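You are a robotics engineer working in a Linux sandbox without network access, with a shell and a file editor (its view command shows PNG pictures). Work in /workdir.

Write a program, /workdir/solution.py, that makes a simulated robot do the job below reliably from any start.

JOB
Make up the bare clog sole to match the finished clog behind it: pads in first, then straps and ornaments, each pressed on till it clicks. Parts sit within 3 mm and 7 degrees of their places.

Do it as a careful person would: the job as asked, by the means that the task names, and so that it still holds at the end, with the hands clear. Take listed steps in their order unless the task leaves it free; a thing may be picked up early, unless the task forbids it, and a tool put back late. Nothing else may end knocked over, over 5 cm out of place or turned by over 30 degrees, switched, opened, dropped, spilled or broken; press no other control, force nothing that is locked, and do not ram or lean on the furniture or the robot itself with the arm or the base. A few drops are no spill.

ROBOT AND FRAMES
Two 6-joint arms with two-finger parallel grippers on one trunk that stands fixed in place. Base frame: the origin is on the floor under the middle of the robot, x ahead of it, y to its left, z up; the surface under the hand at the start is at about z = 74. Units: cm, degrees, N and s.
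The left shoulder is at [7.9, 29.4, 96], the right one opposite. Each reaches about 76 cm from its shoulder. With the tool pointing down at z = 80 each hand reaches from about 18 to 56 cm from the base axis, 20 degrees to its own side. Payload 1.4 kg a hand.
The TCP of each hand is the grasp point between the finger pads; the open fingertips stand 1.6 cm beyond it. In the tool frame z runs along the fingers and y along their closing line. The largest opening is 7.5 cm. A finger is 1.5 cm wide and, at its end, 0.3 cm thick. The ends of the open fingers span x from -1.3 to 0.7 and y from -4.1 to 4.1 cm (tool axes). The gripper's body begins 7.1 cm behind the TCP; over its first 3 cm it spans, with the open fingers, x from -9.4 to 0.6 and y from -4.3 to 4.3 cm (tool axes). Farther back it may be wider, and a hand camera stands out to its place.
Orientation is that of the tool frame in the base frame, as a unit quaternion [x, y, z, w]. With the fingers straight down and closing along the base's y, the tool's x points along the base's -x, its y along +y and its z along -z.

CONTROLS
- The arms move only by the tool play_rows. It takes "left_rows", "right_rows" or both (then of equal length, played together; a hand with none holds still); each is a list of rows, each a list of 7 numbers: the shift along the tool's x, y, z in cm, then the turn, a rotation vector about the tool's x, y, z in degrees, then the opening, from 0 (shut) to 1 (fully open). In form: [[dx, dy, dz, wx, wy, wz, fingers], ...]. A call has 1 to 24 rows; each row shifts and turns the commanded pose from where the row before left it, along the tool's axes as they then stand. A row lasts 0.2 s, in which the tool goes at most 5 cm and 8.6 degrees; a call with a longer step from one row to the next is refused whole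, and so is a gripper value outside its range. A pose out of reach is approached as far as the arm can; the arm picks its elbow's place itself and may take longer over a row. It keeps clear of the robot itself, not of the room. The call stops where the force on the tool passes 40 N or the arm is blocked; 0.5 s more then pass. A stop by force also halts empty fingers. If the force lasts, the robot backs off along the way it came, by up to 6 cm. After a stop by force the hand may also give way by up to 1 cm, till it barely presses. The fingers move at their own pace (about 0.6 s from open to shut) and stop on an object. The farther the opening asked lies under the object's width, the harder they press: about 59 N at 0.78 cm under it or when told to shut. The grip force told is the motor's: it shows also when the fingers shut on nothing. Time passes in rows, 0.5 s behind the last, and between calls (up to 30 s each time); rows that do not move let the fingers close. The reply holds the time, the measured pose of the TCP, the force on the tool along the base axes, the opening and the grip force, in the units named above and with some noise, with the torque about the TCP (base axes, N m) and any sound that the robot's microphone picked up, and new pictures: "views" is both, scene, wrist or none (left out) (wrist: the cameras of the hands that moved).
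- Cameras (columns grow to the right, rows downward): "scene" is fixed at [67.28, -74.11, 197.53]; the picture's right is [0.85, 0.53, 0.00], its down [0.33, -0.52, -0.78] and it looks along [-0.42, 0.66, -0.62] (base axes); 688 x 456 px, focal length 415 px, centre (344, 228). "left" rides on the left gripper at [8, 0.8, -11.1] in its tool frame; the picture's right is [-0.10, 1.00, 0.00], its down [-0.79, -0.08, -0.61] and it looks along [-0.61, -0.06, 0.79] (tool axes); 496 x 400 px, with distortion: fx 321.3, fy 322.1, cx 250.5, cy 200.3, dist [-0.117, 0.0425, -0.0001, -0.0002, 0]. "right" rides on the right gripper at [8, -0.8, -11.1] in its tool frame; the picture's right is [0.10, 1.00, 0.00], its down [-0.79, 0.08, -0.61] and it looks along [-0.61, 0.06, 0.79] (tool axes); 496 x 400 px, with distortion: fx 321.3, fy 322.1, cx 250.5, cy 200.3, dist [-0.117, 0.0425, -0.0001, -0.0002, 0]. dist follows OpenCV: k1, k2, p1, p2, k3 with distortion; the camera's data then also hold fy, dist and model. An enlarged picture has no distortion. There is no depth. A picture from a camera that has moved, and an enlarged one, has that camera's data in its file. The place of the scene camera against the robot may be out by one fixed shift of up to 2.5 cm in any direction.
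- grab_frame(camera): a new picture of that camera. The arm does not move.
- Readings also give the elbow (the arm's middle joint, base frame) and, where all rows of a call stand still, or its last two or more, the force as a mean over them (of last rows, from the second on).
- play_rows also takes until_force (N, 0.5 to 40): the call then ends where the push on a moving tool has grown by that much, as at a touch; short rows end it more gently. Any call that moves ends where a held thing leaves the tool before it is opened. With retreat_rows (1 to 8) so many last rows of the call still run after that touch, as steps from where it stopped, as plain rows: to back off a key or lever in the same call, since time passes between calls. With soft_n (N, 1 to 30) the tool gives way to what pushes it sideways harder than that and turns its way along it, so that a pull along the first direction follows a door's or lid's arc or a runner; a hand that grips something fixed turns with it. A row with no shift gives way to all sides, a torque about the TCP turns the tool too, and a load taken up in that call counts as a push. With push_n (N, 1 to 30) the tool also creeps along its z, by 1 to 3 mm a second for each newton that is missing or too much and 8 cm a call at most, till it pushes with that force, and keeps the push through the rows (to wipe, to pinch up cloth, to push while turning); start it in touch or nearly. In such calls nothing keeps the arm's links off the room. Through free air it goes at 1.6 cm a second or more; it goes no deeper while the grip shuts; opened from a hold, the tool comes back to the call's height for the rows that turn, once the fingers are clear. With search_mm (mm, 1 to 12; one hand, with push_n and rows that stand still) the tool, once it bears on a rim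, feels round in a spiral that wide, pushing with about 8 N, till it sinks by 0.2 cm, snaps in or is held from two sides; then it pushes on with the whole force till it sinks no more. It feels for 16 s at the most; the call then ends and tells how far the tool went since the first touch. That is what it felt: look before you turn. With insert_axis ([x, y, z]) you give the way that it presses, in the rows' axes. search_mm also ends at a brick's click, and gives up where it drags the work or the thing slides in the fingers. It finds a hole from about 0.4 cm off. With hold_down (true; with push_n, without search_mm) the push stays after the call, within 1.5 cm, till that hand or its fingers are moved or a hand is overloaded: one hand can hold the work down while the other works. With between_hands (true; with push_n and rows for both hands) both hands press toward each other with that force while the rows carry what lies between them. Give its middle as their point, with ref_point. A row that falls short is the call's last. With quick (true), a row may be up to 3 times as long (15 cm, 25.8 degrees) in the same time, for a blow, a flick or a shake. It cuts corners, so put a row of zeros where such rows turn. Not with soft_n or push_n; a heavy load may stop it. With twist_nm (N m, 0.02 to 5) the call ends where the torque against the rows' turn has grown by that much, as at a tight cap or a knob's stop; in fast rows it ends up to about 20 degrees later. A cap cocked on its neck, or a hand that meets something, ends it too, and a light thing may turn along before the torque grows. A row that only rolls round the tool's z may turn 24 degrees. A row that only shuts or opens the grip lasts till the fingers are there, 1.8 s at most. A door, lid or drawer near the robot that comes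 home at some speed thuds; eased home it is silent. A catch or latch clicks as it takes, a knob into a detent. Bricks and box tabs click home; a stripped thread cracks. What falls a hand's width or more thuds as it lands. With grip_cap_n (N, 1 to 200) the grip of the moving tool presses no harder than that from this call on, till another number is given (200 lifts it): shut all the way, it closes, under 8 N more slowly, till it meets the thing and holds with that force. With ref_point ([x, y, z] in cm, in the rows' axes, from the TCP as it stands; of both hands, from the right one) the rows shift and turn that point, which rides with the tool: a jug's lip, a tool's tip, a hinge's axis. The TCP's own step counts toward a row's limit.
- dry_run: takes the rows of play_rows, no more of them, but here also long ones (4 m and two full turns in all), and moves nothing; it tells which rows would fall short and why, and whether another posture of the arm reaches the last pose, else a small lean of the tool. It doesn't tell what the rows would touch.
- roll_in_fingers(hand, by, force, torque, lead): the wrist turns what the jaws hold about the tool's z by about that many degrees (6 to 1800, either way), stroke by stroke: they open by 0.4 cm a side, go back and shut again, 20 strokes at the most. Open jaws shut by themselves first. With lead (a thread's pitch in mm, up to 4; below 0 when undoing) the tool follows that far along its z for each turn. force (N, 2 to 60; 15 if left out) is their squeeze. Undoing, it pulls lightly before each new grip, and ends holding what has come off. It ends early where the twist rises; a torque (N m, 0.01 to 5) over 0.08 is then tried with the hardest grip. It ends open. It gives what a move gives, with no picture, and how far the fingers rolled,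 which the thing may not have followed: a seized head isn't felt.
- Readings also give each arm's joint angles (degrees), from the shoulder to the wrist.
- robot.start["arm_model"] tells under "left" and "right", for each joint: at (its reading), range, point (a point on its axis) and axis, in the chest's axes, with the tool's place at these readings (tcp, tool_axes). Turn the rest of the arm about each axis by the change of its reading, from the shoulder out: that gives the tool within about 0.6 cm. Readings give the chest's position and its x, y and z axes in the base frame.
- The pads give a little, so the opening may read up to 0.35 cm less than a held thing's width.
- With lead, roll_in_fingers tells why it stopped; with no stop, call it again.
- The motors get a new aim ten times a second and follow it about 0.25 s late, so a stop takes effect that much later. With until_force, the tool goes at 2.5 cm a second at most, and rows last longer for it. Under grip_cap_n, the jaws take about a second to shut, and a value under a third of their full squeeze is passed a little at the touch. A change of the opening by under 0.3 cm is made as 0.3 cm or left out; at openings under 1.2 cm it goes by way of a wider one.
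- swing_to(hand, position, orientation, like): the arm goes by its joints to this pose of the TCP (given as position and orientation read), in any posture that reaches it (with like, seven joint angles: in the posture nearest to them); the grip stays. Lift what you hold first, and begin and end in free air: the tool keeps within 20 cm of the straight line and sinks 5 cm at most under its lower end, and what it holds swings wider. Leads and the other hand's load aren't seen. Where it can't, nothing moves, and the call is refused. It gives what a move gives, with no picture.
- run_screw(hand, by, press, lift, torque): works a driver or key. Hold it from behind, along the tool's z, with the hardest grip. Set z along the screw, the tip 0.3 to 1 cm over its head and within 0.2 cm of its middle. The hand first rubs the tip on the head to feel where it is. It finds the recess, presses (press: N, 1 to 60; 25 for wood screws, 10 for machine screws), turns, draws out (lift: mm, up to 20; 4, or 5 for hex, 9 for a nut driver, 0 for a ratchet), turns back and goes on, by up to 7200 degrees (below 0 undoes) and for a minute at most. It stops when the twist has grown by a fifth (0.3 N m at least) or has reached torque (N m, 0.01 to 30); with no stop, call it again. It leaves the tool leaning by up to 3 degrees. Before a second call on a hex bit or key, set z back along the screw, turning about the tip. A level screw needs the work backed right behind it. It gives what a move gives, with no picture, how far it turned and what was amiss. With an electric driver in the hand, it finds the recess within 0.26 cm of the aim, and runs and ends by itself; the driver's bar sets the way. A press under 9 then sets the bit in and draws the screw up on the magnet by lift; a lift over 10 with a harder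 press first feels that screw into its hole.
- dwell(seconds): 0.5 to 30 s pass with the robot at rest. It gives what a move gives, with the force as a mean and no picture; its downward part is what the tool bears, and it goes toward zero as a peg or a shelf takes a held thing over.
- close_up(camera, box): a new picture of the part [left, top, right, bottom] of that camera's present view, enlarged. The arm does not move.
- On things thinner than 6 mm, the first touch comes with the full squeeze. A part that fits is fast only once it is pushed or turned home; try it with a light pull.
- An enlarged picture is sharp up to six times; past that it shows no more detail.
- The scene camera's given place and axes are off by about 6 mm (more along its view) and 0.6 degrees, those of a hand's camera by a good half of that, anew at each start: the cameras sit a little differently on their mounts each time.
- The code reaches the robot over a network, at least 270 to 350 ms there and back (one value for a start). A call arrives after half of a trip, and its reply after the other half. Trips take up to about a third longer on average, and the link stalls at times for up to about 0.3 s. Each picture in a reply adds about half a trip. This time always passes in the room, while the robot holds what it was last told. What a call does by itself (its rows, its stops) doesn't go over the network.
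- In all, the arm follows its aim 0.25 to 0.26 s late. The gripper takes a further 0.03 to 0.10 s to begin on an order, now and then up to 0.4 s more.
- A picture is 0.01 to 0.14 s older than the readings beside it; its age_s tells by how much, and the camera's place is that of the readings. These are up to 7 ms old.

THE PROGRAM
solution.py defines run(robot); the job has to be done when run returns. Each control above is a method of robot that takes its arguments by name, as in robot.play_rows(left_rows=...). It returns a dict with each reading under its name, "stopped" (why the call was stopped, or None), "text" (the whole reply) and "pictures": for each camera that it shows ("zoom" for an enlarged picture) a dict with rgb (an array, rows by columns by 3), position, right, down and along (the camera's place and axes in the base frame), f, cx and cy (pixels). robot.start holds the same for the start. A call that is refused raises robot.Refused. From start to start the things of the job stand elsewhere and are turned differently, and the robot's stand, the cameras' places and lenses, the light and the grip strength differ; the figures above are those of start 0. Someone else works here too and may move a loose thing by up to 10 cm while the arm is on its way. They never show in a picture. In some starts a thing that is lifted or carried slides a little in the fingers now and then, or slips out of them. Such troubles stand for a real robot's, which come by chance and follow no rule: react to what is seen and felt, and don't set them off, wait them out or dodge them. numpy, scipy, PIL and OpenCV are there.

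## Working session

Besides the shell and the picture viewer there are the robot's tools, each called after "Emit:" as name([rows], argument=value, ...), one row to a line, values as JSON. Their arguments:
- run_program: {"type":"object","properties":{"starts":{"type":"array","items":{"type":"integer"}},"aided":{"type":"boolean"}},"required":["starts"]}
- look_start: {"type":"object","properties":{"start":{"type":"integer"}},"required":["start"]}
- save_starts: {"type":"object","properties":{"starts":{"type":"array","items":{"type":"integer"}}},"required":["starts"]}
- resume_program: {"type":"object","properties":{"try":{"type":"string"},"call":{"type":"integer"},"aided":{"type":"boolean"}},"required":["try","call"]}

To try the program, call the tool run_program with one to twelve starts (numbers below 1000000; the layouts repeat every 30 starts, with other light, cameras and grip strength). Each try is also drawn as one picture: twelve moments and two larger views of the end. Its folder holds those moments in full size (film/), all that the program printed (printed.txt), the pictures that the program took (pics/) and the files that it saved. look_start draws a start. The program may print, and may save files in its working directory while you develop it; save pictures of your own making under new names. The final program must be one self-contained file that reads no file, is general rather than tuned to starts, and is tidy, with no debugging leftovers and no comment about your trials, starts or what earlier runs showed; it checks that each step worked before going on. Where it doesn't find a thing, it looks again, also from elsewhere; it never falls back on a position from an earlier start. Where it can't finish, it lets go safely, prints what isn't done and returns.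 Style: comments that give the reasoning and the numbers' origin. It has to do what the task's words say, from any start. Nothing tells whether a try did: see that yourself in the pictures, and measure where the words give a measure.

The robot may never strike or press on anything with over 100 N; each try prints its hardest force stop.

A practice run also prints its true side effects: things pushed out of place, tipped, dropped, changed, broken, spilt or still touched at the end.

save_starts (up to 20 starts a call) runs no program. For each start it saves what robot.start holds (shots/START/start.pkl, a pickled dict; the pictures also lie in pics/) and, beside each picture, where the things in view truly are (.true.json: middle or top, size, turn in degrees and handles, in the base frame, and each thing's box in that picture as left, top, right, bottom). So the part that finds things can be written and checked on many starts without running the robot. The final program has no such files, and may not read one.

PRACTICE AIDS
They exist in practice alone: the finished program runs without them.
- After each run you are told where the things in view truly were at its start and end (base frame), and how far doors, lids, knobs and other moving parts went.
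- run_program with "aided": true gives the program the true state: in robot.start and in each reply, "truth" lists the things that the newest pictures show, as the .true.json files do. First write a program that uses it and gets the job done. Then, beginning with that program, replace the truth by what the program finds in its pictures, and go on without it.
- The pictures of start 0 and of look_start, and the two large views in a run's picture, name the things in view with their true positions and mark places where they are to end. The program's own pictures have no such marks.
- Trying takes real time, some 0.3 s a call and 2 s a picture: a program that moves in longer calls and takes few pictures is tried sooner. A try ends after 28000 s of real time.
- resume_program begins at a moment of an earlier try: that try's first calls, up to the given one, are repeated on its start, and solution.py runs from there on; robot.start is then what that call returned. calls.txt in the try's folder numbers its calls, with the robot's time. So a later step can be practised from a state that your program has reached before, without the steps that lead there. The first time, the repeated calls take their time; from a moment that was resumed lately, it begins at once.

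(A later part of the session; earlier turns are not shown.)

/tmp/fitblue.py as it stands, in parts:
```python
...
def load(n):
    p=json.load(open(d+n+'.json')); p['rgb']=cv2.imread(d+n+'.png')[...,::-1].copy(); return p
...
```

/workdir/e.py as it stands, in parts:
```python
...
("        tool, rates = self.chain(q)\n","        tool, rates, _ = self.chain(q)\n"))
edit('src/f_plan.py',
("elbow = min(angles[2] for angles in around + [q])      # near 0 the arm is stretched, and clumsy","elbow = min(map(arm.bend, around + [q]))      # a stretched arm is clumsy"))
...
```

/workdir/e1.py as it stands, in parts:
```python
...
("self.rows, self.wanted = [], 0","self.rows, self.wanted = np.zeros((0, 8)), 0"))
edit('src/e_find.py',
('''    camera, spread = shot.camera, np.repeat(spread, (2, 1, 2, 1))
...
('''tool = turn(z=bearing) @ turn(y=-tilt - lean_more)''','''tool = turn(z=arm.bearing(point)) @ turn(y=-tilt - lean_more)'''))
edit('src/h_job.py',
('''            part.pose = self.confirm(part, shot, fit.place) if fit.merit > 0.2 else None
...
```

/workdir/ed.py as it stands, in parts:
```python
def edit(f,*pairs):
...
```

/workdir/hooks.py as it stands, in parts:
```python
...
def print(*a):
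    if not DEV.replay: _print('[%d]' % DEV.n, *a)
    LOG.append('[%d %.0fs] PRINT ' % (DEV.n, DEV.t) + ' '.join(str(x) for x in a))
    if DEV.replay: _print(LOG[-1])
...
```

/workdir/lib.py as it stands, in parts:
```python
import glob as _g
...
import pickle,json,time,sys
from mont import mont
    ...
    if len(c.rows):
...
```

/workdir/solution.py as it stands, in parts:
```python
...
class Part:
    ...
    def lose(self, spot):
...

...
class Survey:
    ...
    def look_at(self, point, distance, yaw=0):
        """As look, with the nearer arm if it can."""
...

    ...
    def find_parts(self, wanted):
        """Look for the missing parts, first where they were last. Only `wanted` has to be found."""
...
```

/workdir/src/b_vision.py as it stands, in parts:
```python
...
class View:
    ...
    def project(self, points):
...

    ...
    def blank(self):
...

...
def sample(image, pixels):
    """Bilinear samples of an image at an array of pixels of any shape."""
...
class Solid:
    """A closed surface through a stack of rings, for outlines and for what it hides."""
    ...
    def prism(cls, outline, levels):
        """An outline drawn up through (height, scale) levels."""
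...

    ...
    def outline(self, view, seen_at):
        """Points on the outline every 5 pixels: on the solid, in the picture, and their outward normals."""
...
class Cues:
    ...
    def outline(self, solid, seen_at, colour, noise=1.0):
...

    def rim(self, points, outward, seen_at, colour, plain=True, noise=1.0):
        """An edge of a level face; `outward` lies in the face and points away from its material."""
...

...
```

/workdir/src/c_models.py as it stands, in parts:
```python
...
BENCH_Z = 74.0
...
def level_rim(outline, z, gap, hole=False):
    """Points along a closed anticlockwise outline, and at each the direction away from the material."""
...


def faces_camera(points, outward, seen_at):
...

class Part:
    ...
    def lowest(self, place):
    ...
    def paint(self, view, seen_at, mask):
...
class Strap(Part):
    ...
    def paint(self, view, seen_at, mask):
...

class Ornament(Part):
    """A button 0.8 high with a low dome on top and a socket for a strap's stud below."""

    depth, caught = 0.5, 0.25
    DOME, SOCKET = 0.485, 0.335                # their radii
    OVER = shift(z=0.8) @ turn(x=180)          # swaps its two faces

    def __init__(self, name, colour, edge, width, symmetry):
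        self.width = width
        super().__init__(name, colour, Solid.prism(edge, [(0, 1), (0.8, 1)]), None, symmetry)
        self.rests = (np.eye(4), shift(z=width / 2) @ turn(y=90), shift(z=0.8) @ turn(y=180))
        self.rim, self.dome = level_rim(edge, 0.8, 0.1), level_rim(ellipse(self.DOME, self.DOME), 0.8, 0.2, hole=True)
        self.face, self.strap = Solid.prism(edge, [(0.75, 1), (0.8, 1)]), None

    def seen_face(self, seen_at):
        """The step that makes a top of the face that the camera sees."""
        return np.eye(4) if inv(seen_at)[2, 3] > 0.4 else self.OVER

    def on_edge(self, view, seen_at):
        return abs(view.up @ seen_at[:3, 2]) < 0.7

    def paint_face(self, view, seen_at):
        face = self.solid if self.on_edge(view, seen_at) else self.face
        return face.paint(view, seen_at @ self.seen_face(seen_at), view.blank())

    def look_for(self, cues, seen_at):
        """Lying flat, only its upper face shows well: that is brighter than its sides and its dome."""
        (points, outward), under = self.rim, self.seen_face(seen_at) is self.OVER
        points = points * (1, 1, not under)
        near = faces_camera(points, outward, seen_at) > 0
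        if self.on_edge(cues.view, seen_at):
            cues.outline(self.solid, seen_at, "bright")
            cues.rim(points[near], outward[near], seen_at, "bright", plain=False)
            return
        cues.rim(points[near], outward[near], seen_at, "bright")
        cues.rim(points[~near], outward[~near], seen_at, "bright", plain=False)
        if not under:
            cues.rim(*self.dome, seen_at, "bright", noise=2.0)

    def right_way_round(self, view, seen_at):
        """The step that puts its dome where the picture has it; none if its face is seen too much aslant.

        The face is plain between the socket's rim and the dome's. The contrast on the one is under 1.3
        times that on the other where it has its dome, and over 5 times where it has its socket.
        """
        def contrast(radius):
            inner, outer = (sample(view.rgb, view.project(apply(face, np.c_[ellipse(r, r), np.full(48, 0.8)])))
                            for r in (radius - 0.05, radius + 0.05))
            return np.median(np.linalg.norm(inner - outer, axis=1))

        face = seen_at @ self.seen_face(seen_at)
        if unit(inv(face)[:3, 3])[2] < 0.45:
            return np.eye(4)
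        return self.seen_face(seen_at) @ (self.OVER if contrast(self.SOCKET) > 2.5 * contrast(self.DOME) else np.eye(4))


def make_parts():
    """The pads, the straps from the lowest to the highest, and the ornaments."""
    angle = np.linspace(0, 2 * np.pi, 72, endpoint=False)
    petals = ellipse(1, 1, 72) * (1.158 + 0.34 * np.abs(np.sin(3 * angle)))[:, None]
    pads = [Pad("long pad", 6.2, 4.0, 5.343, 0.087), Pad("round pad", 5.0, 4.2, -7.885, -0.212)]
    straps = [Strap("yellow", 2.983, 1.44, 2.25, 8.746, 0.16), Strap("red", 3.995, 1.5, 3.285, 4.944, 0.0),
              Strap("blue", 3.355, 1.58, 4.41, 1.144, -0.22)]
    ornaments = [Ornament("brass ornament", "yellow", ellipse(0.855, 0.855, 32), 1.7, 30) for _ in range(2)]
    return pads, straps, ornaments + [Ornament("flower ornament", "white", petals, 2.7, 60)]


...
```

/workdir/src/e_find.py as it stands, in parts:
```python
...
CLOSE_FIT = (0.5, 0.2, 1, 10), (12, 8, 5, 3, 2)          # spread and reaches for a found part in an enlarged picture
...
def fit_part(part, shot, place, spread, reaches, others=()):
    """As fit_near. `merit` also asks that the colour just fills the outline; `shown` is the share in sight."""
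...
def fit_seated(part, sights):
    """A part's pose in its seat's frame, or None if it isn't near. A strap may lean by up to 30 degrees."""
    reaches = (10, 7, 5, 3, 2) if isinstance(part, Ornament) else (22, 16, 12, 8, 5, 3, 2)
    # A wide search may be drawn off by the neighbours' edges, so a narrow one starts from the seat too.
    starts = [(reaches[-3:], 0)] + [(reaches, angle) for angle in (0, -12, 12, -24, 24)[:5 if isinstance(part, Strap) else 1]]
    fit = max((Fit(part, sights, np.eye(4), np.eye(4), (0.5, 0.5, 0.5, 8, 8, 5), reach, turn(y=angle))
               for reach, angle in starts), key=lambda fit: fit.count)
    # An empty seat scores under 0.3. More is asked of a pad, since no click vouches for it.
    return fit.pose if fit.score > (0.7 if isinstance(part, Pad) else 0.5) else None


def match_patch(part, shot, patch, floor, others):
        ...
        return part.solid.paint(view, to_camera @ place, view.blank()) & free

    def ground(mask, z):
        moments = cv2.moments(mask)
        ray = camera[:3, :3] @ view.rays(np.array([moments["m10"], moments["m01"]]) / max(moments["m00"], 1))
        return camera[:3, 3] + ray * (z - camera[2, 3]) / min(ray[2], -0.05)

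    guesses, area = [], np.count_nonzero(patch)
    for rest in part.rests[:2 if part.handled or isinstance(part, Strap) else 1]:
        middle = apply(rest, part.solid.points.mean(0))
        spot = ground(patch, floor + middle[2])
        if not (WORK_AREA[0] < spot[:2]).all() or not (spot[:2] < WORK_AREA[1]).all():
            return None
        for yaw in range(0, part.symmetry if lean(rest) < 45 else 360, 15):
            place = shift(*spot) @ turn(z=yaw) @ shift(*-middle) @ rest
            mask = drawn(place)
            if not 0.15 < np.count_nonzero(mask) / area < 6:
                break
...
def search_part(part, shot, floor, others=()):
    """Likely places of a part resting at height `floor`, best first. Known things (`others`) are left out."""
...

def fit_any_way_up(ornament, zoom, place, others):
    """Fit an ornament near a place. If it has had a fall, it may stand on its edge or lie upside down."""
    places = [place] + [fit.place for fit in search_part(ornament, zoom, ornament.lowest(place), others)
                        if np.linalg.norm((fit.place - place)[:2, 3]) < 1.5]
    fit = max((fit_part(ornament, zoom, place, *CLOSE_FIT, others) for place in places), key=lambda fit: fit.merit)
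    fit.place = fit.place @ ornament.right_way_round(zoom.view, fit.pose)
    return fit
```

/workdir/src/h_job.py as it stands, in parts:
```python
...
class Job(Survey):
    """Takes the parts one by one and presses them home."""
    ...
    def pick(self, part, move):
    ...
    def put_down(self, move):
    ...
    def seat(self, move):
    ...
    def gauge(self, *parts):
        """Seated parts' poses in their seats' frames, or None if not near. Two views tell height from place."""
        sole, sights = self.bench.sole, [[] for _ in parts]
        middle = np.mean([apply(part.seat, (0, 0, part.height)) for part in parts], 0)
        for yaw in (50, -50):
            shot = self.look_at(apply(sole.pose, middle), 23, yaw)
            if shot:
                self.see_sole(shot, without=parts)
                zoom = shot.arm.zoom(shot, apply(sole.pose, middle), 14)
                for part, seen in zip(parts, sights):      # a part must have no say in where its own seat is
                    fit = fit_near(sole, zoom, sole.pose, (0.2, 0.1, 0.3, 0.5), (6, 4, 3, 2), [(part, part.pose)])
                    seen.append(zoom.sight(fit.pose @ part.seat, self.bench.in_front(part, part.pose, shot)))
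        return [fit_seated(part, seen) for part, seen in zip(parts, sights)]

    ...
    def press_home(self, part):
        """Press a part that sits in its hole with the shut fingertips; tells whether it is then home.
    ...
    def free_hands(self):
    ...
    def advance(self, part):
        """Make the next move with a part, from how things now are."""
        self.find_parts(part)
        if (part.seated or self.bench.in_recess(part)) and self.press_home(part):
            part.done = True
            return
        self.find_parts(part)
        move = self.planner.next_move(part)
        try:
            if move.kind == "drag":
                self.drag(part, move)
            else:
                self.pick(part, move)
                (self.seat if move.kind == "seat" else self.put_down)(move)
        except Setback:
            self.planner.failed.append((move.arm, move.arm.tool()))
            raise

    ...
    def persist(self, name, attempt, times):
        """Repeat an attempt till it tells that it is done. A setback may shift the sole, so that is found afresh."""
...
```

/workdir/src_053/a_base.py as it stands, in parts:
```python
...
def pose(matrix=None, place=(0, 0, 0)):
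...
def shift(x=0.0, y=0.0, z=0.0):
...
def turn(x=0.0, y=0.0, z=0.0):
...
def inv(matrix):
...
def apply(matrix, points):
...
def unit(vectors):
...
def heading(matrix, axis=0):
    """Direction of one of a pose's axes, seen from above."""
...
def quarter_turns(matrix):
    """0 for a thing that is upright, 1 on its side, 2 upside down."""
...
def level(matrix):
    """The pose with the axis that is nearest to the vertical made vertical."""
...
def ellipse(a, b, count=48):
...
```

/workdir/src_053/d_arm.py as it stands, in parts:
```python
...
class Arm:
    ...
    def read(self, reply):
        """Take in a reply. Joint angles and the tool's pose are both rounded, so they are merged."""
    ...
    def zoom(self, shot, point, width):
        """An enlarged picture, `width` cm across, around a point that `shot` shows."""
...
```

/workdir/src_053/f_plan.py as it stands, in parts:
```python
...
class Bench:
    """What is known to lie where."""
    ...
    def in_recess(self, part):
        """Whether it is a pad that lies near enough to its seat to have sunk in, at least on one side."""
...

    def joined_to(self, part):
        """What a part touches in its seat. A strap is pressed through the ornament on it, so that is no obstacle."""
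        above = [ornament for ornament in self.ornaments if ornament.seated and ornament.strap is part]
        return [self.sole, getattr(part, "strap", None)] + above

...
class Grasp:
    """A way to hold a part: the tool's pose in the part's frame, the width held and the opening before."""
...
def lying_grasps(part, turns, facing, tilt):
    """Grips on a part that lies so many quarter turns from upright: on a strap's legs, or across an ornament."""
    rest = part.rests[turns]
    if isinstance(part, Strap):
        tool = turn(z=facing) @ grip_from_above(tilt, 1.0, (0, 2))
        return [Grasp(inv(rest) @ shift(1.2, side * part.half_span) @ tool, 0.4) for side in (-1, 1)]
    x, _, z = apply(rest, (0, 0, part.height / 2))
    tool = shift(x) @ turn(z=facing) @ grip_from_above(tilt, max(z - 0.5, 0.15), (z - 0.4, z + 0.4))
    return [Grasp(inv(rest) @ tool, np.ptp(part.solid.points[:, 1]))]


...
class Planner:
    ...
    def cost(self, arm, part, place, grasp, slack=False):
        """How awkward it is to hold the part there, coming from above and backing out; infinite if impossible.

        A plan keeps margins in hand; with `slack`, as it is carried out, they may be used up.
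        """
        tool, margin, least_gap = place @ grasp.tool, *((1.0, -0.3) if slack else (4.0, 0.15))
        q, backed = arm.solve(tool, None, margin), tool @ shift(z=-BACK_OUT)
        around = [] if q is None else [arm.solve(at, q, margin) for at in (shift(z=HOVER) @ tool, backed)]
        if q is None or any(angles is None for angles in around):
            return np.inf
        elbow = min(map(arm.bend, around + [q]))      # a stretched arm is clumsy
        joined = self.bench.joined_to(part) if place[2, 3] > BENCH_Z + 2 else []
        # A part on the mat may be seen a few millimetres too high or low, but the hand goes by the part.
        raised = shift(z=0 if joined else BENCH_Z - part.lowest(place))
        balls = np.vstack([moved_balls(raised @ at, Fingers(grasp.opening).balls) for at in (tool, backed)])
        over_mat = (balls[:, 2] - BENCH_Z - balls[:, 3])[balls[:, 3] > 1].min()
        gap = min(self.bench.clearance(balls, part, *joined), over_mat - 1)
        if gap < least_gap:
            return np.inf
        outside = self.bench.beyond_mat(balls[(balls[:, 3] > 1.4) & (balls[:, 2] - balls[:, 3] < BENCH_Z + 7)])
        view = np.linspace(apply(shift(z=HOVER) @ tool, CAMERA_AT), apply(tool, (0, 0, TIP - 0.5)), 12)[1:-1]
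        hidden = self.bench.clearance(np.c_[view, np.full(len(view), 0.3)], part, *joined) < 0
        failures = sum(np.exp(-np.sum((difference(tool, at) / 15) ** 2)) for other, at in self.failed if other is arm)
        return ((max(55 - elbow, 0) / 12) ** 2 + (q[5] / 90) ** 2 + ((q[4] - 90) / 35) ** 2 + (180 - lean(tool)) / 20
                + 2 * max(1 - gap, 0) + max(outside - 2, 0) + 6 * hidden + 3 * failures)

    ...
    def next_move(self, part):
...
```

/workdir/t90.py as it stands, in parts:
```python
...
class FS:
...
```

```bash
cd /workdir; python3 - <<'EOF'
import json,glob
for t in json.load(open(glob.glob('shots/0/pics/*scene.true.json')[0]))['things']:
    if 'ornament' in t['name'] or 'strap' in t['name']: print({k:v for k,v in t.items() if k!='box'})
EOF
grep -h "MEASURE.*ornament" runs/04[89]*/log.txt | sed 's/.*MEASURE//' | awk '{gsub(/\[|\]/," "); print $1,$5}' | sort | awk '{s[$1]+=$2; q[$1]+=$2*$2; n[$1]++} END{for(k in s) print k, n[k], s[k]/n[k], sqrt(q[k]/n[k]-(s[k]/n[k])^2)}'; grep -h "felt z" runs/04[89]*/log.txt | awk '{s+=$5-$7;n++} END{print s/n,n}'; grep -h "^.*IN .*ornament" runs/04[89]*/log.txt | awk '{print $NF}' | sort -n | tr '\n' ' '
```

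```text
{'name': 'yellow clog strap', 'centre': [55.4, 28.0, 76.2], 'size': [2.0, 6.4, 4.4], 'yaw': -60.0, 'tilt': 0, 'foot_top_z': [74.0, 78.4]}
{'name': 'brass ornament', 'centre': [43.0, 3.9, 74.4], 'size': [1.6, 1.6, 0.9], 'yaw': -127.0, 'tilt': 0, 'foot_top_z': [74.0, 74.9]}
{'name': 'red clog strap', 'centre': [44.7, 34.5, 76.8], 'size': [2.0, 8.4, 5.5], 'yaw': -86.0, 'tilt': 0, 'foot_top_z': [74.0, 79.5]}
{'name': 'flower ornament', 'centre': [37.0, 2.9, 74.4], 'size': [2.7, 2.7, 0.9], 'yaw': -54.0, 'tilt': 0, 'foot_top_z': [74.0, 74.9]}
{'name': 'blue clog strap', 'centre': [41.3, 27.6, 77.4], 'size': [2.0, 7.1, 6.7], 'yaw': -69.0, 'tilt': 0, 'foot_top_z': [74.0, 80.7]}
{'name': 'brass ornament', 'centre': [39.5, -7.8, 74.4], 'size': [1.6, 1.6, 0.9], 'yaw': -108.0, 'tilt': 0, 'foot_top_z': [74.0, 74.9]}
flower 40 0.075 0.0124499
brass 84 0.0709524 0.01485
0.0169492 118
2 2 6 6 9 9 9 9 9 9 10 10 10 10 10 10 10 10 10 10 11 11 11 11 11 11 11 11 11 11 11 11 11 12 12 12 12 13 13 16 16 16 17 17 18 18 19 20 20 25 25 26 27 30 33 49 56 67 68 75 88 
```

```bash
cd /workdir; python3 - <<'EOF'
from ed import edit
s = open('src/c_models.py').read()
a, b = s.index('class Ornament'), s.index('def make_parts')
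s = s[:a] + '''class Ornament(Part):
    """A button with a low dome on top and a socket for a strap's stud below."""

    depth, caught = 0.5, 0.25
    TOP, DOME, SOCKET = 0.9, 0.485, 0.335      # its height, and the radii of dome and socket
    OVER = shift(z=TOP) @ turn(x=180)          # swaps its two faces

    def __init__(self, name, colour, edge, width, symmetry):
        super().__init__(name, colour, Solid.prism(edge, [(0, 1), (self.TOP, 1)]), None, symmetry)
        self.width, self.strap = width, None
        self.rests = (np.eye(4), shift(z=width / 2) @ turn(y=90), self.OVER @ turn(z=180))
        self.rim, self.face = level_rim(edge, self.TOP, 0.1), Solid.prism(edge, [(self.TOP - 0.05, 1), (self.TOP, 1)])
        self.dome = level_rim(ellipse(self.DOME, self.DOME), self.TOP, 0.2, hole=True)

    def seen_face(self, seen_at):
        """The step that makes a top of the face that the camera sees."""
        return np.eye(4) if inv(seen_at)[2, 3] > self.TOP / 2 else self.OVER

    @staticmethod
    def on_edge(view, seen_at):
        return abs(view.up @ seen_at[:3, 2]) < 0.7

    def paint_face(self, view, seen_at):
        face = self.solid if self.on_edge(view, seen_at) else self.face
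        return face.paint(view, seen_at @ self.seen_face(seen_at), view.blank())

    def look_for(self, cues, seen_at):
        """Lying flat, only its upper face shows well: that is brighter than its sides and its dome."""
        (points, outward), from_below = self.rim, self.seen_face(seen_at) is self.OVER
        points, on_edge = points * (1, 1, not from_below), self.on_edge(cues.view, seen_at)
        near = faces_camera(points, outward, seen_at) > 0
        cues.rim(points[near], outward[near], seen_at, "bright", plain=not on_edge)
        if on_edge:
            cues.outline(self.solid, seen_at, "bright")
        else:
            cues.rim(points[~near], outward[~near], seen_at, "bright", plain=False)
        if not on_edge and not from_below:
            cues.rim(*self.dome, seen_at, "bright", noise=2.0)

    def dome_side(self, view, seen_at):
        """The step that puts its dome where a picture has it; none if its face is seen too much aslant.

        The contrast on the socket's rim is at most 1.3 times that on the dome's rim where the face
        has the dome, and over 5 times where it has the socket.
        """
        def contrast(radius):
            inner, outer = (sample(view.rgb, view.project(apply(seen_at @ face @ shift(z=self.TOP), ring)))
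                            for ring in (np.c_[ellipse(r, r), np.zeros(48)] for r in (radius - 0.05, radius + 0.05)))
            return np.median(np.linalg.norm(inner - outer, axis=1))

        face = self.seen_face(seen_at)
        if abs(unit(inv(seen_at)[:3, 3])[2]) < 0.45:
            return np.eye(4)
        return face @ self.OVER if contrast(self.SOCKET) > 2.5 * contrast(self.DOME) else face


''' + s[b:]
open('src/c_models.py', 'w').write(s)
s = open('src/e_find.py').read()
s = s[:s.index('def fit_any_way_up')] + '''def fit_any_way_up(ornament, zoom, place, others):
    """Fit an ornament near a place. After a fall it may lie upside down, or stand on its edge, rolled by any angle."""
    def fits(place):
        if quarter_turns(place) != 1:
            return [fit_part(ornament, zoom, place, *CLOSE_FIT, others)]
        return [fit_part(ornament, zoom, place @ turn(z=roll), (0.5, 0.2, 6, 10), CLOSE_FIT[1], others)
                for roll in range(0, ornament.symmetry, 15)]

    found = [fit.place for fit in search_part(ornament, zoom, ornament.lowest(place), others)
             if np.linalg.norm((fit.place - place)[:2, 3]) < 1.5]
    best = max((fit for start in [place] + found for fit in fits(start)), key=lambda fit: fit.merit)
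    best.place = best.place @ ornament.dome_side(zoom.view, best.pose)
    if quarter_turns(best.place) == 1:      # its roll makes no difference to a grip
        best.place = pose(turn(z=heading(best.place, 2)) @ ornament.rests[1], best.place[:3, 3])
    return best


'''
open('src/e_find.py', 'w').write(s)
edit('src/f_plan.py', ('''    return [Grasp(inv(rest) @ tool, np.ptp(part.solid.points[:, 1]))]''', '''    return [Grasp(inv(rest) @ tool, part.width)]'''))
EOF
python3 t96.py
```

```text
0 100 b L1 0.68 Z1 0.89 0.84 a-180 c0.2       0 103 b L1 0.62 Z1 0.95 0.91 a 180 c0.2       0 106 b L1 0.81 Z1 0.98 0.96 a 180 c0.4       
0 109 b L1 0.80 Z1 0.98 0.94 a-180 c0.3       0 112 b L1 0.63 Z1 0.93 0.87 a-180 c0.1       0 115 b L1 0.88 Z1 0.97 0.95 a  -0 c0.4       
0 119 b L1 0.85 Z1 0.99 0.97 a 180 c0.3       0 122 b L1 0.86 Z1 0.99 0.97 a   0 c0.3       0 125 b L1 0.67 Z1 0.95 0.88 a-180 c0.1       
0 128 b L1 0.91 Z1 0.95 0.93 a 180 c0.8       0 131 b L1 0.88 Z1 0.91 0.90 a-180 c0.6       0 135 b L1 0.64 Z1 0.79 0.69 a 180 c0.0       
0 182 f L1 0.87 Z1 0.99 0.95 a-180 c0.6       0 185 f L1 0.80 Z1 0.99 0.95 a   0 c0.3       0 188 f L1 0.87 Z1 0.98 0.94 a 180 c0.3       
0 191 f L1 0.85 Z1 0.99 0.95 a-180 c0.8       0 194 f L1 0.83 Z1 0.98 0.93 a-180 c0.5       0 198 f L1 0.82 Z1 0.99 0.94 a 180 c0.3       
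0 202 f L1 0.55 Z1 0.76 0.74 a   0 c0.0       0 205 f L1 0.69 Z1 0.99 0.82 a-180 c0.3       0 208 f L1 0.75 Z1 0.99 0.82 a-180 c0.3       
0 211 f L1 0.43 Z1 0.79 0.66 a  -0 c0.0       0 214 f L1 0.66 Z1 0.98 0.70 a   0 c0.3       0 217 f L1 0.76 Z1 0.99 0.79 a-180 c0.3       
2 105 b L1 0.51 Z1 0.85 0.73 a-179 c0.0       2 108 b L1 0.84 Z1 0.98 0.95 a-179 c0.3       2 111 b L1 0.78 Z1 0.93 0.91 a-179 c0.3       
2 114 b L1 0.55 Z1 1.00 0.88 a-179 c0.0       2 117 b L1 0.88 Z1 1.00 0.97 a   1 c0.4       2 121 b L1 0.77 Z1 1.00 0.89 a   1 c0.3       
2 125 b L1 0.84 Z1 0.93 0.90 a-179 c0.6       2 128 b L1 0.82 Z1 0.99 0.96 a-179 c0.4       2 131 b L1 0.86 Z1 0.98 0.95 a-179 c0.4       
2 134 b L1 0.87 Z1 0.92 0.90 a-179 c0.8       2 137 b L1 0.84 Z1 0.97 0.94 a-179 c0.6       2 140 b L1 0.81 Z1 0.98 0.95 a-179 c0.3       
2 188 f L1 0.56 Z1 0.91 0.78 a-176 c0.1       2 191 f L1 0.68 Z1 0.99 0.97 a-176 c0.2       2 194 f L1 0.39 Z1 0.95 0.67 a   4 c0.3       
2 197 f L1 0.58 Z1 0.97 0.72 a-175 c0.2       2 200 f L1 0.62 Z1 0.96 0.85 a-175 c0.1       2 204 f L1 0.51 Z1 0.96 0.74 a   4 c0.3       
2 209 f L1 0.55 Z1 0.91 0.89 a-175 c0.5       2 212 f L1 0.61 Z1 0.97 0.95 a-175 c0.2       2 215 f L1 0.44 Z1 0.96 0.88 a   5 c0.1       
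2 218 f L1 0.47 Z1 0.35 0.31 a 170 c0.8       2 221 f L0 0.40 Z0 0.26 0.22 a 159 c0.8       2 225 f L1 0.45 Z1 0.95 0.88 a-175 c0.1       
3 122 b L0 0.95 Z0 1.00 0.98 a -87 c0.9       3 125 b L0 0.96 Z0 0.91 0.90 a-137 c0.9       3 128 b L0 0.92 Z0 0.99 0.96 a -49 c0.9       
3 131 b L0 0.93 Z0 0.91 0.90 a -60 c0.7       3 134 b L1 0.40 Z0 0.96 0.94 a -68 c0.8       3 137 b L0 0.95 Z0 1.00 0.97 a -39 c0.9       
3 141 b L0 0.90 Z0 1.00 0.98 a-120 c0.9       3 144 b L0 0.96 Z0 0.99 0.96 a -70 c0.9       3 147 b L0 0.93 Z0 0.94 0.92 a-160 c0.9       
3 150 b L0 0.77 Z0 0.94 0.93 a -87 c0.6       3 153 b L1 0.40 Z0 0.94 0.92 a 120 c0.8       3 157 b L0 0.95 Z0 1.00 0.97 a-176 c1.0       
3 204 f L1 0.65 Z1 0.99 0.90 a-180 c0.2       3 207 f L1 0.61 Z1 0.96 0.94 a   0 c0.1       3 210 f L1 0.70 Z1 0.97 0.87 a   0 c0.3       
3 213 f L1 0.67 Z1 0.95 0.84 a 180 c0.4       3 216 f L1 0.46 Z1 0.83 0.76 a-180 c0.1       3 219 f L1 0.70 Z1 0.97 0.87 a 180 c0.3       
3 223 f L1 0.66 Z1 0.99 0.88 a   0 c0.4       3 226 f L1 0.80 Z1 0.99 0.96 a   1 c0.4       3 229 f NOT FOUND                             
3 232 f L1 0.70 Z1 0.96 0.87 a-180 c0.6       3 235 f L1 0.75 Z1 0.98 0.93 a-180 c0.6       3 238 f L1 0.38 Z1 0.85 0.81 a-180 c0.0       
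```

```bash
cd /workdir; cat > t98.py <<'EOF'
from t90 import *
import collections
O = pickle.load(open('/tmp/o1.pkl', 'rb')) + pickle.load(open('/tmp/o2.pkl', 'rb'))
b = Bench(); C = collections.Counter(); ms = []; t0 = time.process_time()
class FS2(FS):
    def hidden(s, others=(), margin=3): return s.view.blank()
for f, name, M, score, merit in O:
    s = FS2(f[:-4]); part = b.ornaments[2 if name[0] == 'f' else 0]; part.handled = True
    place = level(s.camera @ M); place[2, 3] = BENCH_Z; s.camera = place @ shift(z=.1) @ inv(M)
    fl = '308' in f and int(f.split('/')[-1].split('_')[0]) > 740
    r = fit_any_way_up(part, s, place, []); C[(name[0], fl, quarter_turns(r.place))] += 1; ms.append(r.merit)
    if quarter_turns(r.place) != 2 * fl: print(f, name, quarter_turns(r.place), r.merit, merit)
print(C, np.percentile(ms, [0, 5, 50]), (time.process_time() - t0) / len(O))
EOF
python3 t98.py
```

```text
Counter({('f', False, 0): 102, ('b', False, 0): 98, ('b', True, 2): 33}) [0.578 0.728 0.844] 0.05874281899570816
```

```bash
cd /workdir; python3 - <<'EOF'
from ed import edit
edit('src/h_job.py',
('''        self.find_parts(part)
        if (part.seated or self.bench.in_recess(part)) and self.press_home(part):
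''', '''        astray = part.pose is None and part.handled and self.vain_searches > 0      # it may be in its seat after all
        if not astray:
            self.find_parts(part)
        if (astray or part.seated or self.bench.in_recess(part)) and self.press_home(part):
'''),
('''        for yaw in (50, -50):
            shot = self.look_at(apply(sole.pose, middle), 23, yaw)
''', '''        for yaw in ((50, -50), (75, -25), (25, -75))[self.vain_searches % 3]:
            shot = self.look_at(apply(sole.pose, middle), 23, yaw)
'''))
edit('src/f_plan.py',
('''    def joined_to(self, part):
        """What a part touches in its seat. A strap is pressed through the ornament on it, so that is no obstacle."""
''', '''    def joined_to(self, part, place):
        """What a part touches at a place. A strap is pressed through the ornament on it, so that is no obstacle."""
        if np.linalg.norm((self.sole.pose @ part.seat - place)[:3, 3]) > 2:
            return [self.sole] if place[2, 3] > BENCH_Z + 2 else []
'''),
('''        joined = self.bench.joined_to(part) if place[2, 3] > BENCH_Z + 2 else []
''', '''        joined = self.bench.joined_to(part, place)
'''))
edit('src/e_find.py',
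('''    # A wide search may be drawn off by the neighbours' edges, so a narrow one starts from the seat too.
    starts = [(reaches[-3:], 0)] + [(reaches, angle) for angle in (0, -12, 12, -24, 24)[:5 if isinstance(part, Strap) else 1]]
''', '''    leans = (0, -12, 12, -24, 24) if isinstance(part, Strap) else (0,)
    # A wide search may be drawn off by the neighbours' edges, so a narrow one is made from the seat too.
    starts = [(reaches[-3:], 0)] + [(reaches, angle) for angle in leans]
'''),
('''    for rest in part.rests[:2 if part.handled or isinstance(part, Strap) else 1]:
''', '''    # Upside down, a part covers what it does upright. An ornament is on its edge only after handling.
    for rest in part.rests[:2 if part.handled or isinstance(part, Strap) else 1]:
'''))
EOF
cat > x22.py <<'EOF'
# experiment: turn two ornaments upside down first, then do the job
_mk = Job.fit_all
def _fit_all(job):
    b = job.bench; good = Ornament.dome_side
    for o in b.ornaments: job.find_parts(o)
    def bad(s, view, at):
        return np.eye(4) if abs(unit(inv(at)[:3, 3])[2]) < 0.45 else good(s, view, at) @ s.OVER
    Ornament.dome_side = bad
    for o in b.ornaments[1:]:
        o.pose = o.pose @ o.OVER
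        def go():
            job.free_hands(); job.find_parts(o)
            if quarter_turns(o.pose) == 0: return True
            move = job.planner.next_move(o); job.pick(o, move); job.put_down(move)
        job.persist('FLIP', go, 8)
        print('flipped', o.name); o.lose(o.pose[:3, 3])
        Ornament.dome_side = good; job.find_parts(o); print('turns', quarter_turns(o.pose)); Ornament.dome_side = bad
    Ornament.dome_side = good
    _mk(job)
Job.fit_all = _fit_all
EOF
./build.sh dev; cat x22.py >> solution.py; awk 'length>120' src/*.py; cp -r src src_054
```

```text
(no output)
```

Emit:
run_program(starts=[3,308,319,5], aided=true)

```text
start 3: the program ran to its end; ended at 1814 s after 1136 calls; force stops 0; side effects: none; picture: runs/054_start3/film.png
truly, at the start (base frame, cm): bare clog sole middle [49.9, 17.8, 75.7], turned -83.0 degrees; round clog pad middle [56.8, -7.8, 74.4], turned -98.0 degrees; long clog pad middle [45.8, 0.1, 74.4], turned -92.0 degrees; yellow clog strap middle [54.4, 34.9, 76.2], turned -85.0 degrees; brass ornament middle [34.2, 9.1, 74.4], turned -104.0 degrees; red clog strap middle [52.9, 44.4, 76.8], turned -85.0 degrees; flower ornament middle [35.0, -0.1, 74.4], turned -67.0 degrees; blue clog strap middle [35.2, 25.7, 77.4], turned -87.0 degrees; brass ornament middle [47.9, -8.9, 74.4], turned -80.0 degrees; red tape gun middle [50.7, 59.2, 76.9], turned 5.0 degrees; knob rose middle [49.3, -37.0, 74.4], turned -90.0 degrees; small brown carton right bottom flap middle [39.1, 79.5, 74.4], turned to -0.0 degrees (shut 90.0, open 0.0); small brown carton back bottom flap middle [38.7, 83.0, 75.1], turned to 0.0 degrees (shut 90.0, open 0.0)
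truly, at the end (base frame, cm): bare clog sole middle [49.8, 17.8, 75.7], turned -83.0 degrees; round clog pad middle [48.8, 25.7, 77.2], turned -83.0 degrees; long clog pad middle [50.7, 12.7, 77.2], turned -83.0 degrees; yellow clog strap middle [51.1, 9.3, 78.6], turned -83.0 degrees; brass ornament middle [51.1, 9.3, 80.8], turned -157.0 degrees; red clog strap middle [50.5, 13.0, 79.2], turned -83.0 degrees; flower ornament middle [50.5, 13.0, 81.9], turned -83.0 degrees; blue clog strap middle [49.8, 16.8, 79.8], turned -83.0 degrees; brass ornament middle [49.8, 16.8, 83.1], turned -68.0 degrees; keyhole shield middle [48.8, -43.0, 74.4], turned -90.0 degrees; knob rose middle [49.3, -37.0, 74.4], turned -90.0 degrees; latch follower middle [49.3, -49.2, 75.1], turned -90.0 degrees; latch bolt middle [55.4, -44.2, 74.9], turned -90.0 degrees; red tape gun middle [50.7, 59.2, 76.9], turned 5.0 degrees; dead bolt middle [61.3, -45.7, 75.2], turned -90.0 degrees
truly, parts that move: small brown carton right bottom flap turns from 90 (shut) to 0 (open) degrees: -0 at the start, -0 to -0 on the way, -0 at the end; small brown carton back bottom flap turns from 90 (shut) to 0 (open) degrees: 0 at the start, 0 to 0 on the way, 0 at the end; small brown carton back top flap turns from 90 (shut) to 0 (open) degrees: 0 at the start, 0 to 0 on the way, 0 at the end; small brown carton back wall turns from 90 (shut) to 0 (open) degrees: 178 at the start, 178 to 178 on the way, 178 at the end
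[176] flipped brass ornament
[180] turns 2
[265] flipped flower ornament
[269] turns 2
[703] The brass ornament: it is out of reach.
[919] The flower ornament: it slipped out of the fingers.
[1136] The clog is made up.
[1136] cpu 97

start 308: the program ran to its end; ended at 1930 s after 1205 calls; force stops 0; side effects: none; picture: runs/054_start308/film.png
truly, at the start (base frame, cm): bare clog sole middle [46.9, 16.5, 75.7], turned -90.0 degrees; round clog pad middle [61.2, 0.3, 74.4], turned -111.0 degrees; long clog pad middle [47.0, -8.4, 74.4], turned -72.0 degrees; yellow clog strap middle [58.8, 27.0, 76.2], turned -89.0 degrees; brass ornament middle [34.8, 12.0, 74.4], turned -82.0 degrees; red clog strap middle [56.5, 45.0, 75.0], turned 169.0 degrees; flower ornament middle [35.9, -0.2, 74.4], turned 18.0 degrees; blue clog strap middle [42.4, 39.8, 75.0], turned 71.0 degrees; brass ornament middle [40.4, -7.1, 74.4], turned -66.0 degrees; knob rose middle [49.3, -37.0, 74.4], turned -90.0 degrees; keyhole shield middle [48.8, -43.0, 74.4], turned -90.0 degrees; finished clog middle [72.8, 15.5, 82.8], turned -90.0 degrees; pattern riser middle [72.8, 15.5, 76.0], turned -90.0 degrees; red tape gun middle [50.7, 59.2, 76.9], turned 5.0 degrees
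truly, at the end (base frame, cm): bare clog sole middle [46.9, 16.5, 75.7], turned -90.0 degrees; round clog pad middle [46.7, 24.5, 77.2], turned -89.0 degrees; long clog pad middle [47.1, 11.4, 77.2], turned -89.0 degrees; yellow clog strap middle [47.1, 7.9, 78.6], turned -90.0 degrees; brass ornament middle [46.7, 15.5, 83.1], turned -73.0 degrees; red clog strap middle [47.0, 11.7, 79.2], turned -89.0 degrees; flower ornament middle [47.0, 11.7, 81.9], turned 90.0 degrees; blue clog strap middle [46.7, 15.5, 79.8], turned -89.0 degrees; brass ornament middle [47.1, 7.9, 80.8], turned -14.0 degrees; keyhole shield middle [48.8, -43.0, 74.4], turned -90.0 degrees; knob rose middle [49.3, -37.0, 74.4], turned -90.0 degrees; latch bolt middle [55.4, -44.3, 74.9], turned -90.0 degrees; red tape gun middle [50.7, 59.2, 76.9], turned 5.0 degrees; dead bolt middle [61.3, -45.8, 75.2], turned -90.0 degrees
truly, parts that move: small brown carton right wall turns from 90 (shut) to 0 (open) degrees: 2 at the start, 2 to 2 on the way, 2 at the end; small brown carton right bottom flap turns from 90 (shut) to 0 (open) degrees: -0 at the start, -0 to -0 on the way, -0 at the end; small brown carton back wall turns from 90 (shut) to 0 (open) degrees: 178 at the start, 178 to 178 on the way, 178 at the end; small brown carton back top flap turns from 90 (shut) to 0 (open) degrees: 0 at the start, 0 to 0 on the way, 0 at the end; small brown carton back bottom flap turns from 90 (shut) to 0 (open) degrees: 0 at the start, 0 to 0 on the way, 0 at the end
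[143] flipped brass ornament
[147] turns 2
[251] flipped flower ornament
[255] turns 2
[661] The blue strap: it is out of reach.
[699] The blue strap: it is out of reach.
[1205] The clog is made up.
[1205] cpu 105

start 319: the program ran to its end; ended at 545 s after 256 calls; force stops 0; side effects: none; picture: runs/054_start319/film.png
truly, at the start (base frame, cm): bare clog sole middle [53.9, 8.4, 75.7], turned -86.0 degrees; round clog pad middle [51.4, -9.2, 74.4], turned -116.0 degrees; long clog pad middle [65.2, 3.1, 74.4], turned -80.0 degrees; yellow clog strap middle [61.7, 26.2, 76.2], turned -94.0 degrees; brass ornament middle [42.1, 3.2, 74.4], turned -84.0 degrees; red clog strap middle [61.4, 39.3, 76.8], turned -81.0 degrees; flower ornament middle [41.6, -7.5, 74.4], turned -78.0 degrees; blue clog strap middle [42.9, 21.1, 77.4], turned -125.0 degrees; brass ornament middle [45.2, -12.1, 74.4], turned -122.0 degrees; knob rose middle [54.3, -42.0, 74.4], turned -90.0 degrees
truly, at the end (base frame, cm): bare clog sole middle [53.9, 8.4, 75.7], turned -86.0 degrees; round clog pad middle [51.4, -9.2, 74.4], turned -116.0 degrees; long clog pad middle [65.2, 3.1, 74.4], turned -80.0 degrees; yellow clog strap middle [61.7, 26.2, 76.2], turned -94.0 degrees; brass ornament middle [42.1, 3.2, 74.4], turned -84.0 degrees; red clog strap middle [61.4, 39.3, 76.8], turned -81.0 degrees; flower ornament middle [40.4, 15.8, 75.4], turned 0.0 degrees; blue clog strap middle [42.9, 21.1, 77.4], turned -125.0 degrees; knob rose middle [54.3, -42.0, 74.4], turned -90.0 degrees; keyhole shield middle [53.8, -48.0, 74.4], turned -90.0 degrees; latch follower middle [54.3, -54.2, 75.1], turned -90.0 degrees; red tape gun middle [55.7,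 54.2, 76.9], turned 5.0 degrees; latch bolt middle [60.4, -49.3, 74.9], turned -90.0 degrees
truly, parts that move: small brown carton right bottom flap turns from 90 (shut) to 0 (open) degrees: -0 at the start, -0 to -0 on the way, -0 at the end; small brown carton back wall turns from 90 (shut) to 0 (open) degrees: 178 at the start, 178 to 178 on the way, 178 at the end; small brown carton back bottom flap turns from 90 (shut) to 0 (open) degrees: 0 at the start, 0 to 0 on the way, 0 at the end; small brown carton right wall turns from 90 (shut) to 0 (open) degrees: 2 at the start, 2 to 2 on the way, 2 at the end
[134] flipped brass ornament
[138] turns 2
[179] FLIP: it was not where it had been seen.
[192] FLIP: it was not where it had been seen.
[205] FLIP: it was not where it had been seen.
[217] FLIP: it was not where it had been seen.
[230] FLIP: it was not where it had been seen.
[243] FLIP: it was not where it had been seen.
[255] FLIP: it was not where it had been seen.
[255] FLIP is given up.
[256] Not done: long pad, round pad, yellow strap, red strap, blue strap, brass ornament, brass ornament, flower ornament.
[256] cpu 58

start 5: the program ran to its end; ended at 574 s after 282 calls; force stops 0; side effects: none; picture: runs/054_start5/film.png
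truly, at the start (base frame, cm): bare clog sole middle [33.5, 7.1, 75.7], turned -100.0 degrees; round clog pad middle [39.4, -16.9, 74.4], turned -47.0 degrees; long clog pad middle [30.1, -15.8, 74.4], turned -89.0 degrees; yellow clog strap middle [38.6, 27.3, 75.0], turned 106.0 degrees; red clog strap middle [41.5, 33.9, 76.8], turned -86.0 degrees; blue clog strap middle [22.3, 26.5, 77.4], turned -80.0 degrees; finished clog middle [57.8, 5.5, 82.8], turned -90.0 degrees; knob rose middle [34.3, -47.0, 74.4], turned -90.0 degrees; pattern riser middle [57.8, 5.5, 76.0], turned -90.0 degrees; snib slide middle [52.0, -48.7, 75.0], turned -90.0 degrees; latch bolt middle [40.4, -54.3, 74.9], turned -90.0 degrees; dead bolt middle [46.3, -55.8, 75.2], turned -90.0 degrees; thumb nut middle [57.8, -50.0, 74.6], turned -90.0 degrees
truly, at the end (base frame, cm): bare clog sole middle [33.5, 7.1, 75.7], turned -100.0 degrees; round clog pad middle [39.4, -16.9, 74.4], turned -47.0 degrees; long clog pad middle [30.1, -15.8, 74.4], turned -89.0 degrees; yellow clog strap middle [38.6, 27.3, 75.0], turned 106.0 degrees; red clog strap middle [41.5, 33.9, 76.8], turned -86.0 degrees; flower ornament middle [43.8, 11.1, 75.4], turned -180.0 degrees; blue clog strap middle [22.3, 26.5, 77.4], turned -80.0 degrees; brass ornament middle [40.4, -8.0, 74.4], turned -131.0 degrees; knob rose middle [34.3, -47.0, 74.4], turned -90.0 degrees; red tape gun middle [35.7, 49.2, 76.9], turned 5.0 degrees; keyhole shield middle [33.8, -53.0, 74.4], turned -90.0 degrees; latch bolt middle [40.4, -54.3, 74.9], turned -90.0 degrees; latch follower middle [34.3, -59.2, 75.1], turned -90.0 degrees; dead bolt middle [46.3, -55.8, 75.2], turned -90.0 degrees; snib slide middle [52.0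, -48.7, 75.0], turned -90.0 degrees; small brown carton back bottom flap middle [23.7, 73.0, 75.1], turned to 0.0 degrees (shut 90.0, open 0.0)
truly, parts that move: small brown carton back bottom flap turns from 90 (shut) to 0 (open) degrees: 0 at the start, 0 to 0 on the way, 0 at the end; small brown carton back wall turns from 90 (shut) to 0 (open) degrees: 178 at the start, 178 to 178 on the way, 178 at the end; small brown carton back top flap turns from 90 (shut) to 0 (open) degrees: 0 at the start, 0 to 0 on the way, 0 at the end; small brown carton right bottom flap turns from 90 (shut) to 0 (open) degrees: -0 at the start, -0 to -0 on the way, -0 at the end; small brown carton right wall turns from 90 (shut) to 0 (open) degrees: 2 at the start, 2 to 2 on the way, 2 at the end; small brown carton right top flap turns from 90 (shut) to 0 (open) degrees: -0 at the start, -0 to -0 on the way, -0 at the end
[148] flipped brass ornament
[152] turns 2
[225] FLIP: it was not where it had been seen.
[237] FLIP: it was not where it had been seen.
[249] FLIP: it was not where it had been seen.
[260] FLIP: it was not where it had been seen.
[270] FLIP: it was not where it had been seen.
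[281] FLIP: it was not where it had been seen.
[281] FLIP is given up.
[282] Not done: long pad, round pad, yellow strap, red strap, blue strap, brass ornament, brass ornament, flower ornament.
[282] cpu 47
```

```bash
cd /workdir; awk -F'[][ ]' '$2>=160 && $2<=206' runs/054_start319/log.txt | cut -c1-160 | grep -v "settle\|touch_d\|felt" | head -30; echo; awk -F'[][ ]' '$2>=205 && $2<=238' runs/054_start5/log.txt | cut -c1-160 | grep -v "settle\|touch_d\|felt" | head -20; echo;  awk -F'[][ ]' '$2>=685 && $2<=712' runs/054_start3/log.txt | cut -c1-160 | grep "MOVE\|PRINT\|confirm"; awk -F'[][ ]' '$2>=630 && $2<=710' runs/054_start308/log.txt | cut -c1-160 | grep "MOVE\|PRINT\|confirm"
```

```text
[173 326s]   let go, load 4.1 gap 2.61
[176 331s] MOVE flower ornament [40.03 16.16] lean 90 left tilt 0 width 2.7 carry to [44. 32.] lean 90
[179 340s] PRINT FLIP: it was not where it had been seen.
[181 346s] find_sole [54.07  9.04 77.4 ] -86.4
[184 350s]   confirm flower ornament [40.3  16.71 75.37] REJECTED
[187 354s]   confirm flower ornament [34.66  1.15 75.35] REJECTED
[188 354s]   confirm flower ornament [40.26 16.73 75.34] lean 90 vs truth [-0.15  0.51  0.05] yaw -90.9/0.0 tilt 90
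[188 354s] MOVE flower ornament [40.26 16.76] lean 90 right tilt 47 width 2.7 carry to [ 44. -12.] lean 24
[192 370s]   confirm flower ornament [40.42 17.11 75.45] REJECTED
[192 370s] PRINT FLIP: it was not where it had been seen.
[195 382s] find_sole [54.01  9.1  77.37] -86.3
[198 385s]   confirm flower ornament [40.26 15.86 75.36] REJECTED
[201 390s]   confirm flower ornament [40.28 16.68 75.34] lean 90 vs truth [-0.09  0.45 -0.02] yaw -90.8/0.0 tilt 90
[201 390s] MOVE flower ornament [40.31 16.7 ] lean 90 right tilt 47 width 2.7 carry to [ 44. -12.] lean 24
[205 405s]   confirm flower ornament [40.41 17.21 75.44] REJECTED
[205 405s] PRINT FLIP: it was not where it had been seen.

[217 396s]   let go, load 4.2 gap 2.62
[220 402s] MOVE flower ornament [44.09 11.82] lean 90 right tilt 47 width 2.7 carry to [ 24. -12.] lean 24
[225 418s]   confirm flower ornament [43.84 12.22 75.35] REJECTED
[225 418s] PRINT FLIP: it was not where it had been seen.
[228 429s] find_sole [33.59  7.39 77.37] -99.7
[231 433s]   confirm flower ornament [43.86 11.88 75.38] lean 90 vs truth [ 0.08  0.32 -0.01] yaw -89.7/-180.0 tilt 90
[231 433s] MOVE flower ornament [43.88 11.87] lean 90 right tilt 47 width 2.7 carry to [ 24. -12.] lean 24
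[235 446s]   confirm flower ornament [43.88 12.07 75.38] lean 90 vs truth [ 0.07  0.2  -0.07] yaw -89.6/-180.0 tilt 90
[237 451s] PRINT FLIP: it was not where it had been seen.

[703 1095s] PRINT The brass ornament: it is out of reach.
[643 1016s] MOVE blue strap [35.86 27.9 ] lean 90 right tilt 47 width 0.4 carry to [44. -4.] lean 5
[648 1032s]   confirm blue strap [36.5  28.47 75.15] lean 91 vs truth [-0.09  0.87  0.18] yaw 73.1/-51.0 tilt 90
[651 1036s]   confirm blue strap [36.27 28.32 75.33] lean 91 vs truth [-0.26  0.8   0.29] yaw 82.9/-51.0 tilt 90
[661 1049s] PRINT The blue strap: it is out of reach.
[685 1098s] MOVE blue strap [48.05 -3.96] lean 90 right tilt 47 width 0.4 carry to [44. -4.] lean 5
[689 1106s]   confirm blue strap [48.21 -4.1  74.93] lean 90 vs truth [-0.1   0.3  -0.17] yaw -76.0/-109.0 tilt 90
[692 1111s]   confirm blue strap [48.06 -4.06 74.87] lean 90 vs truth [-0.28  0.3  -0.18] yaw -90.4/-109.0 tilt 90
[699 1120s] PRINT The blue strap: it is out of reach.
```

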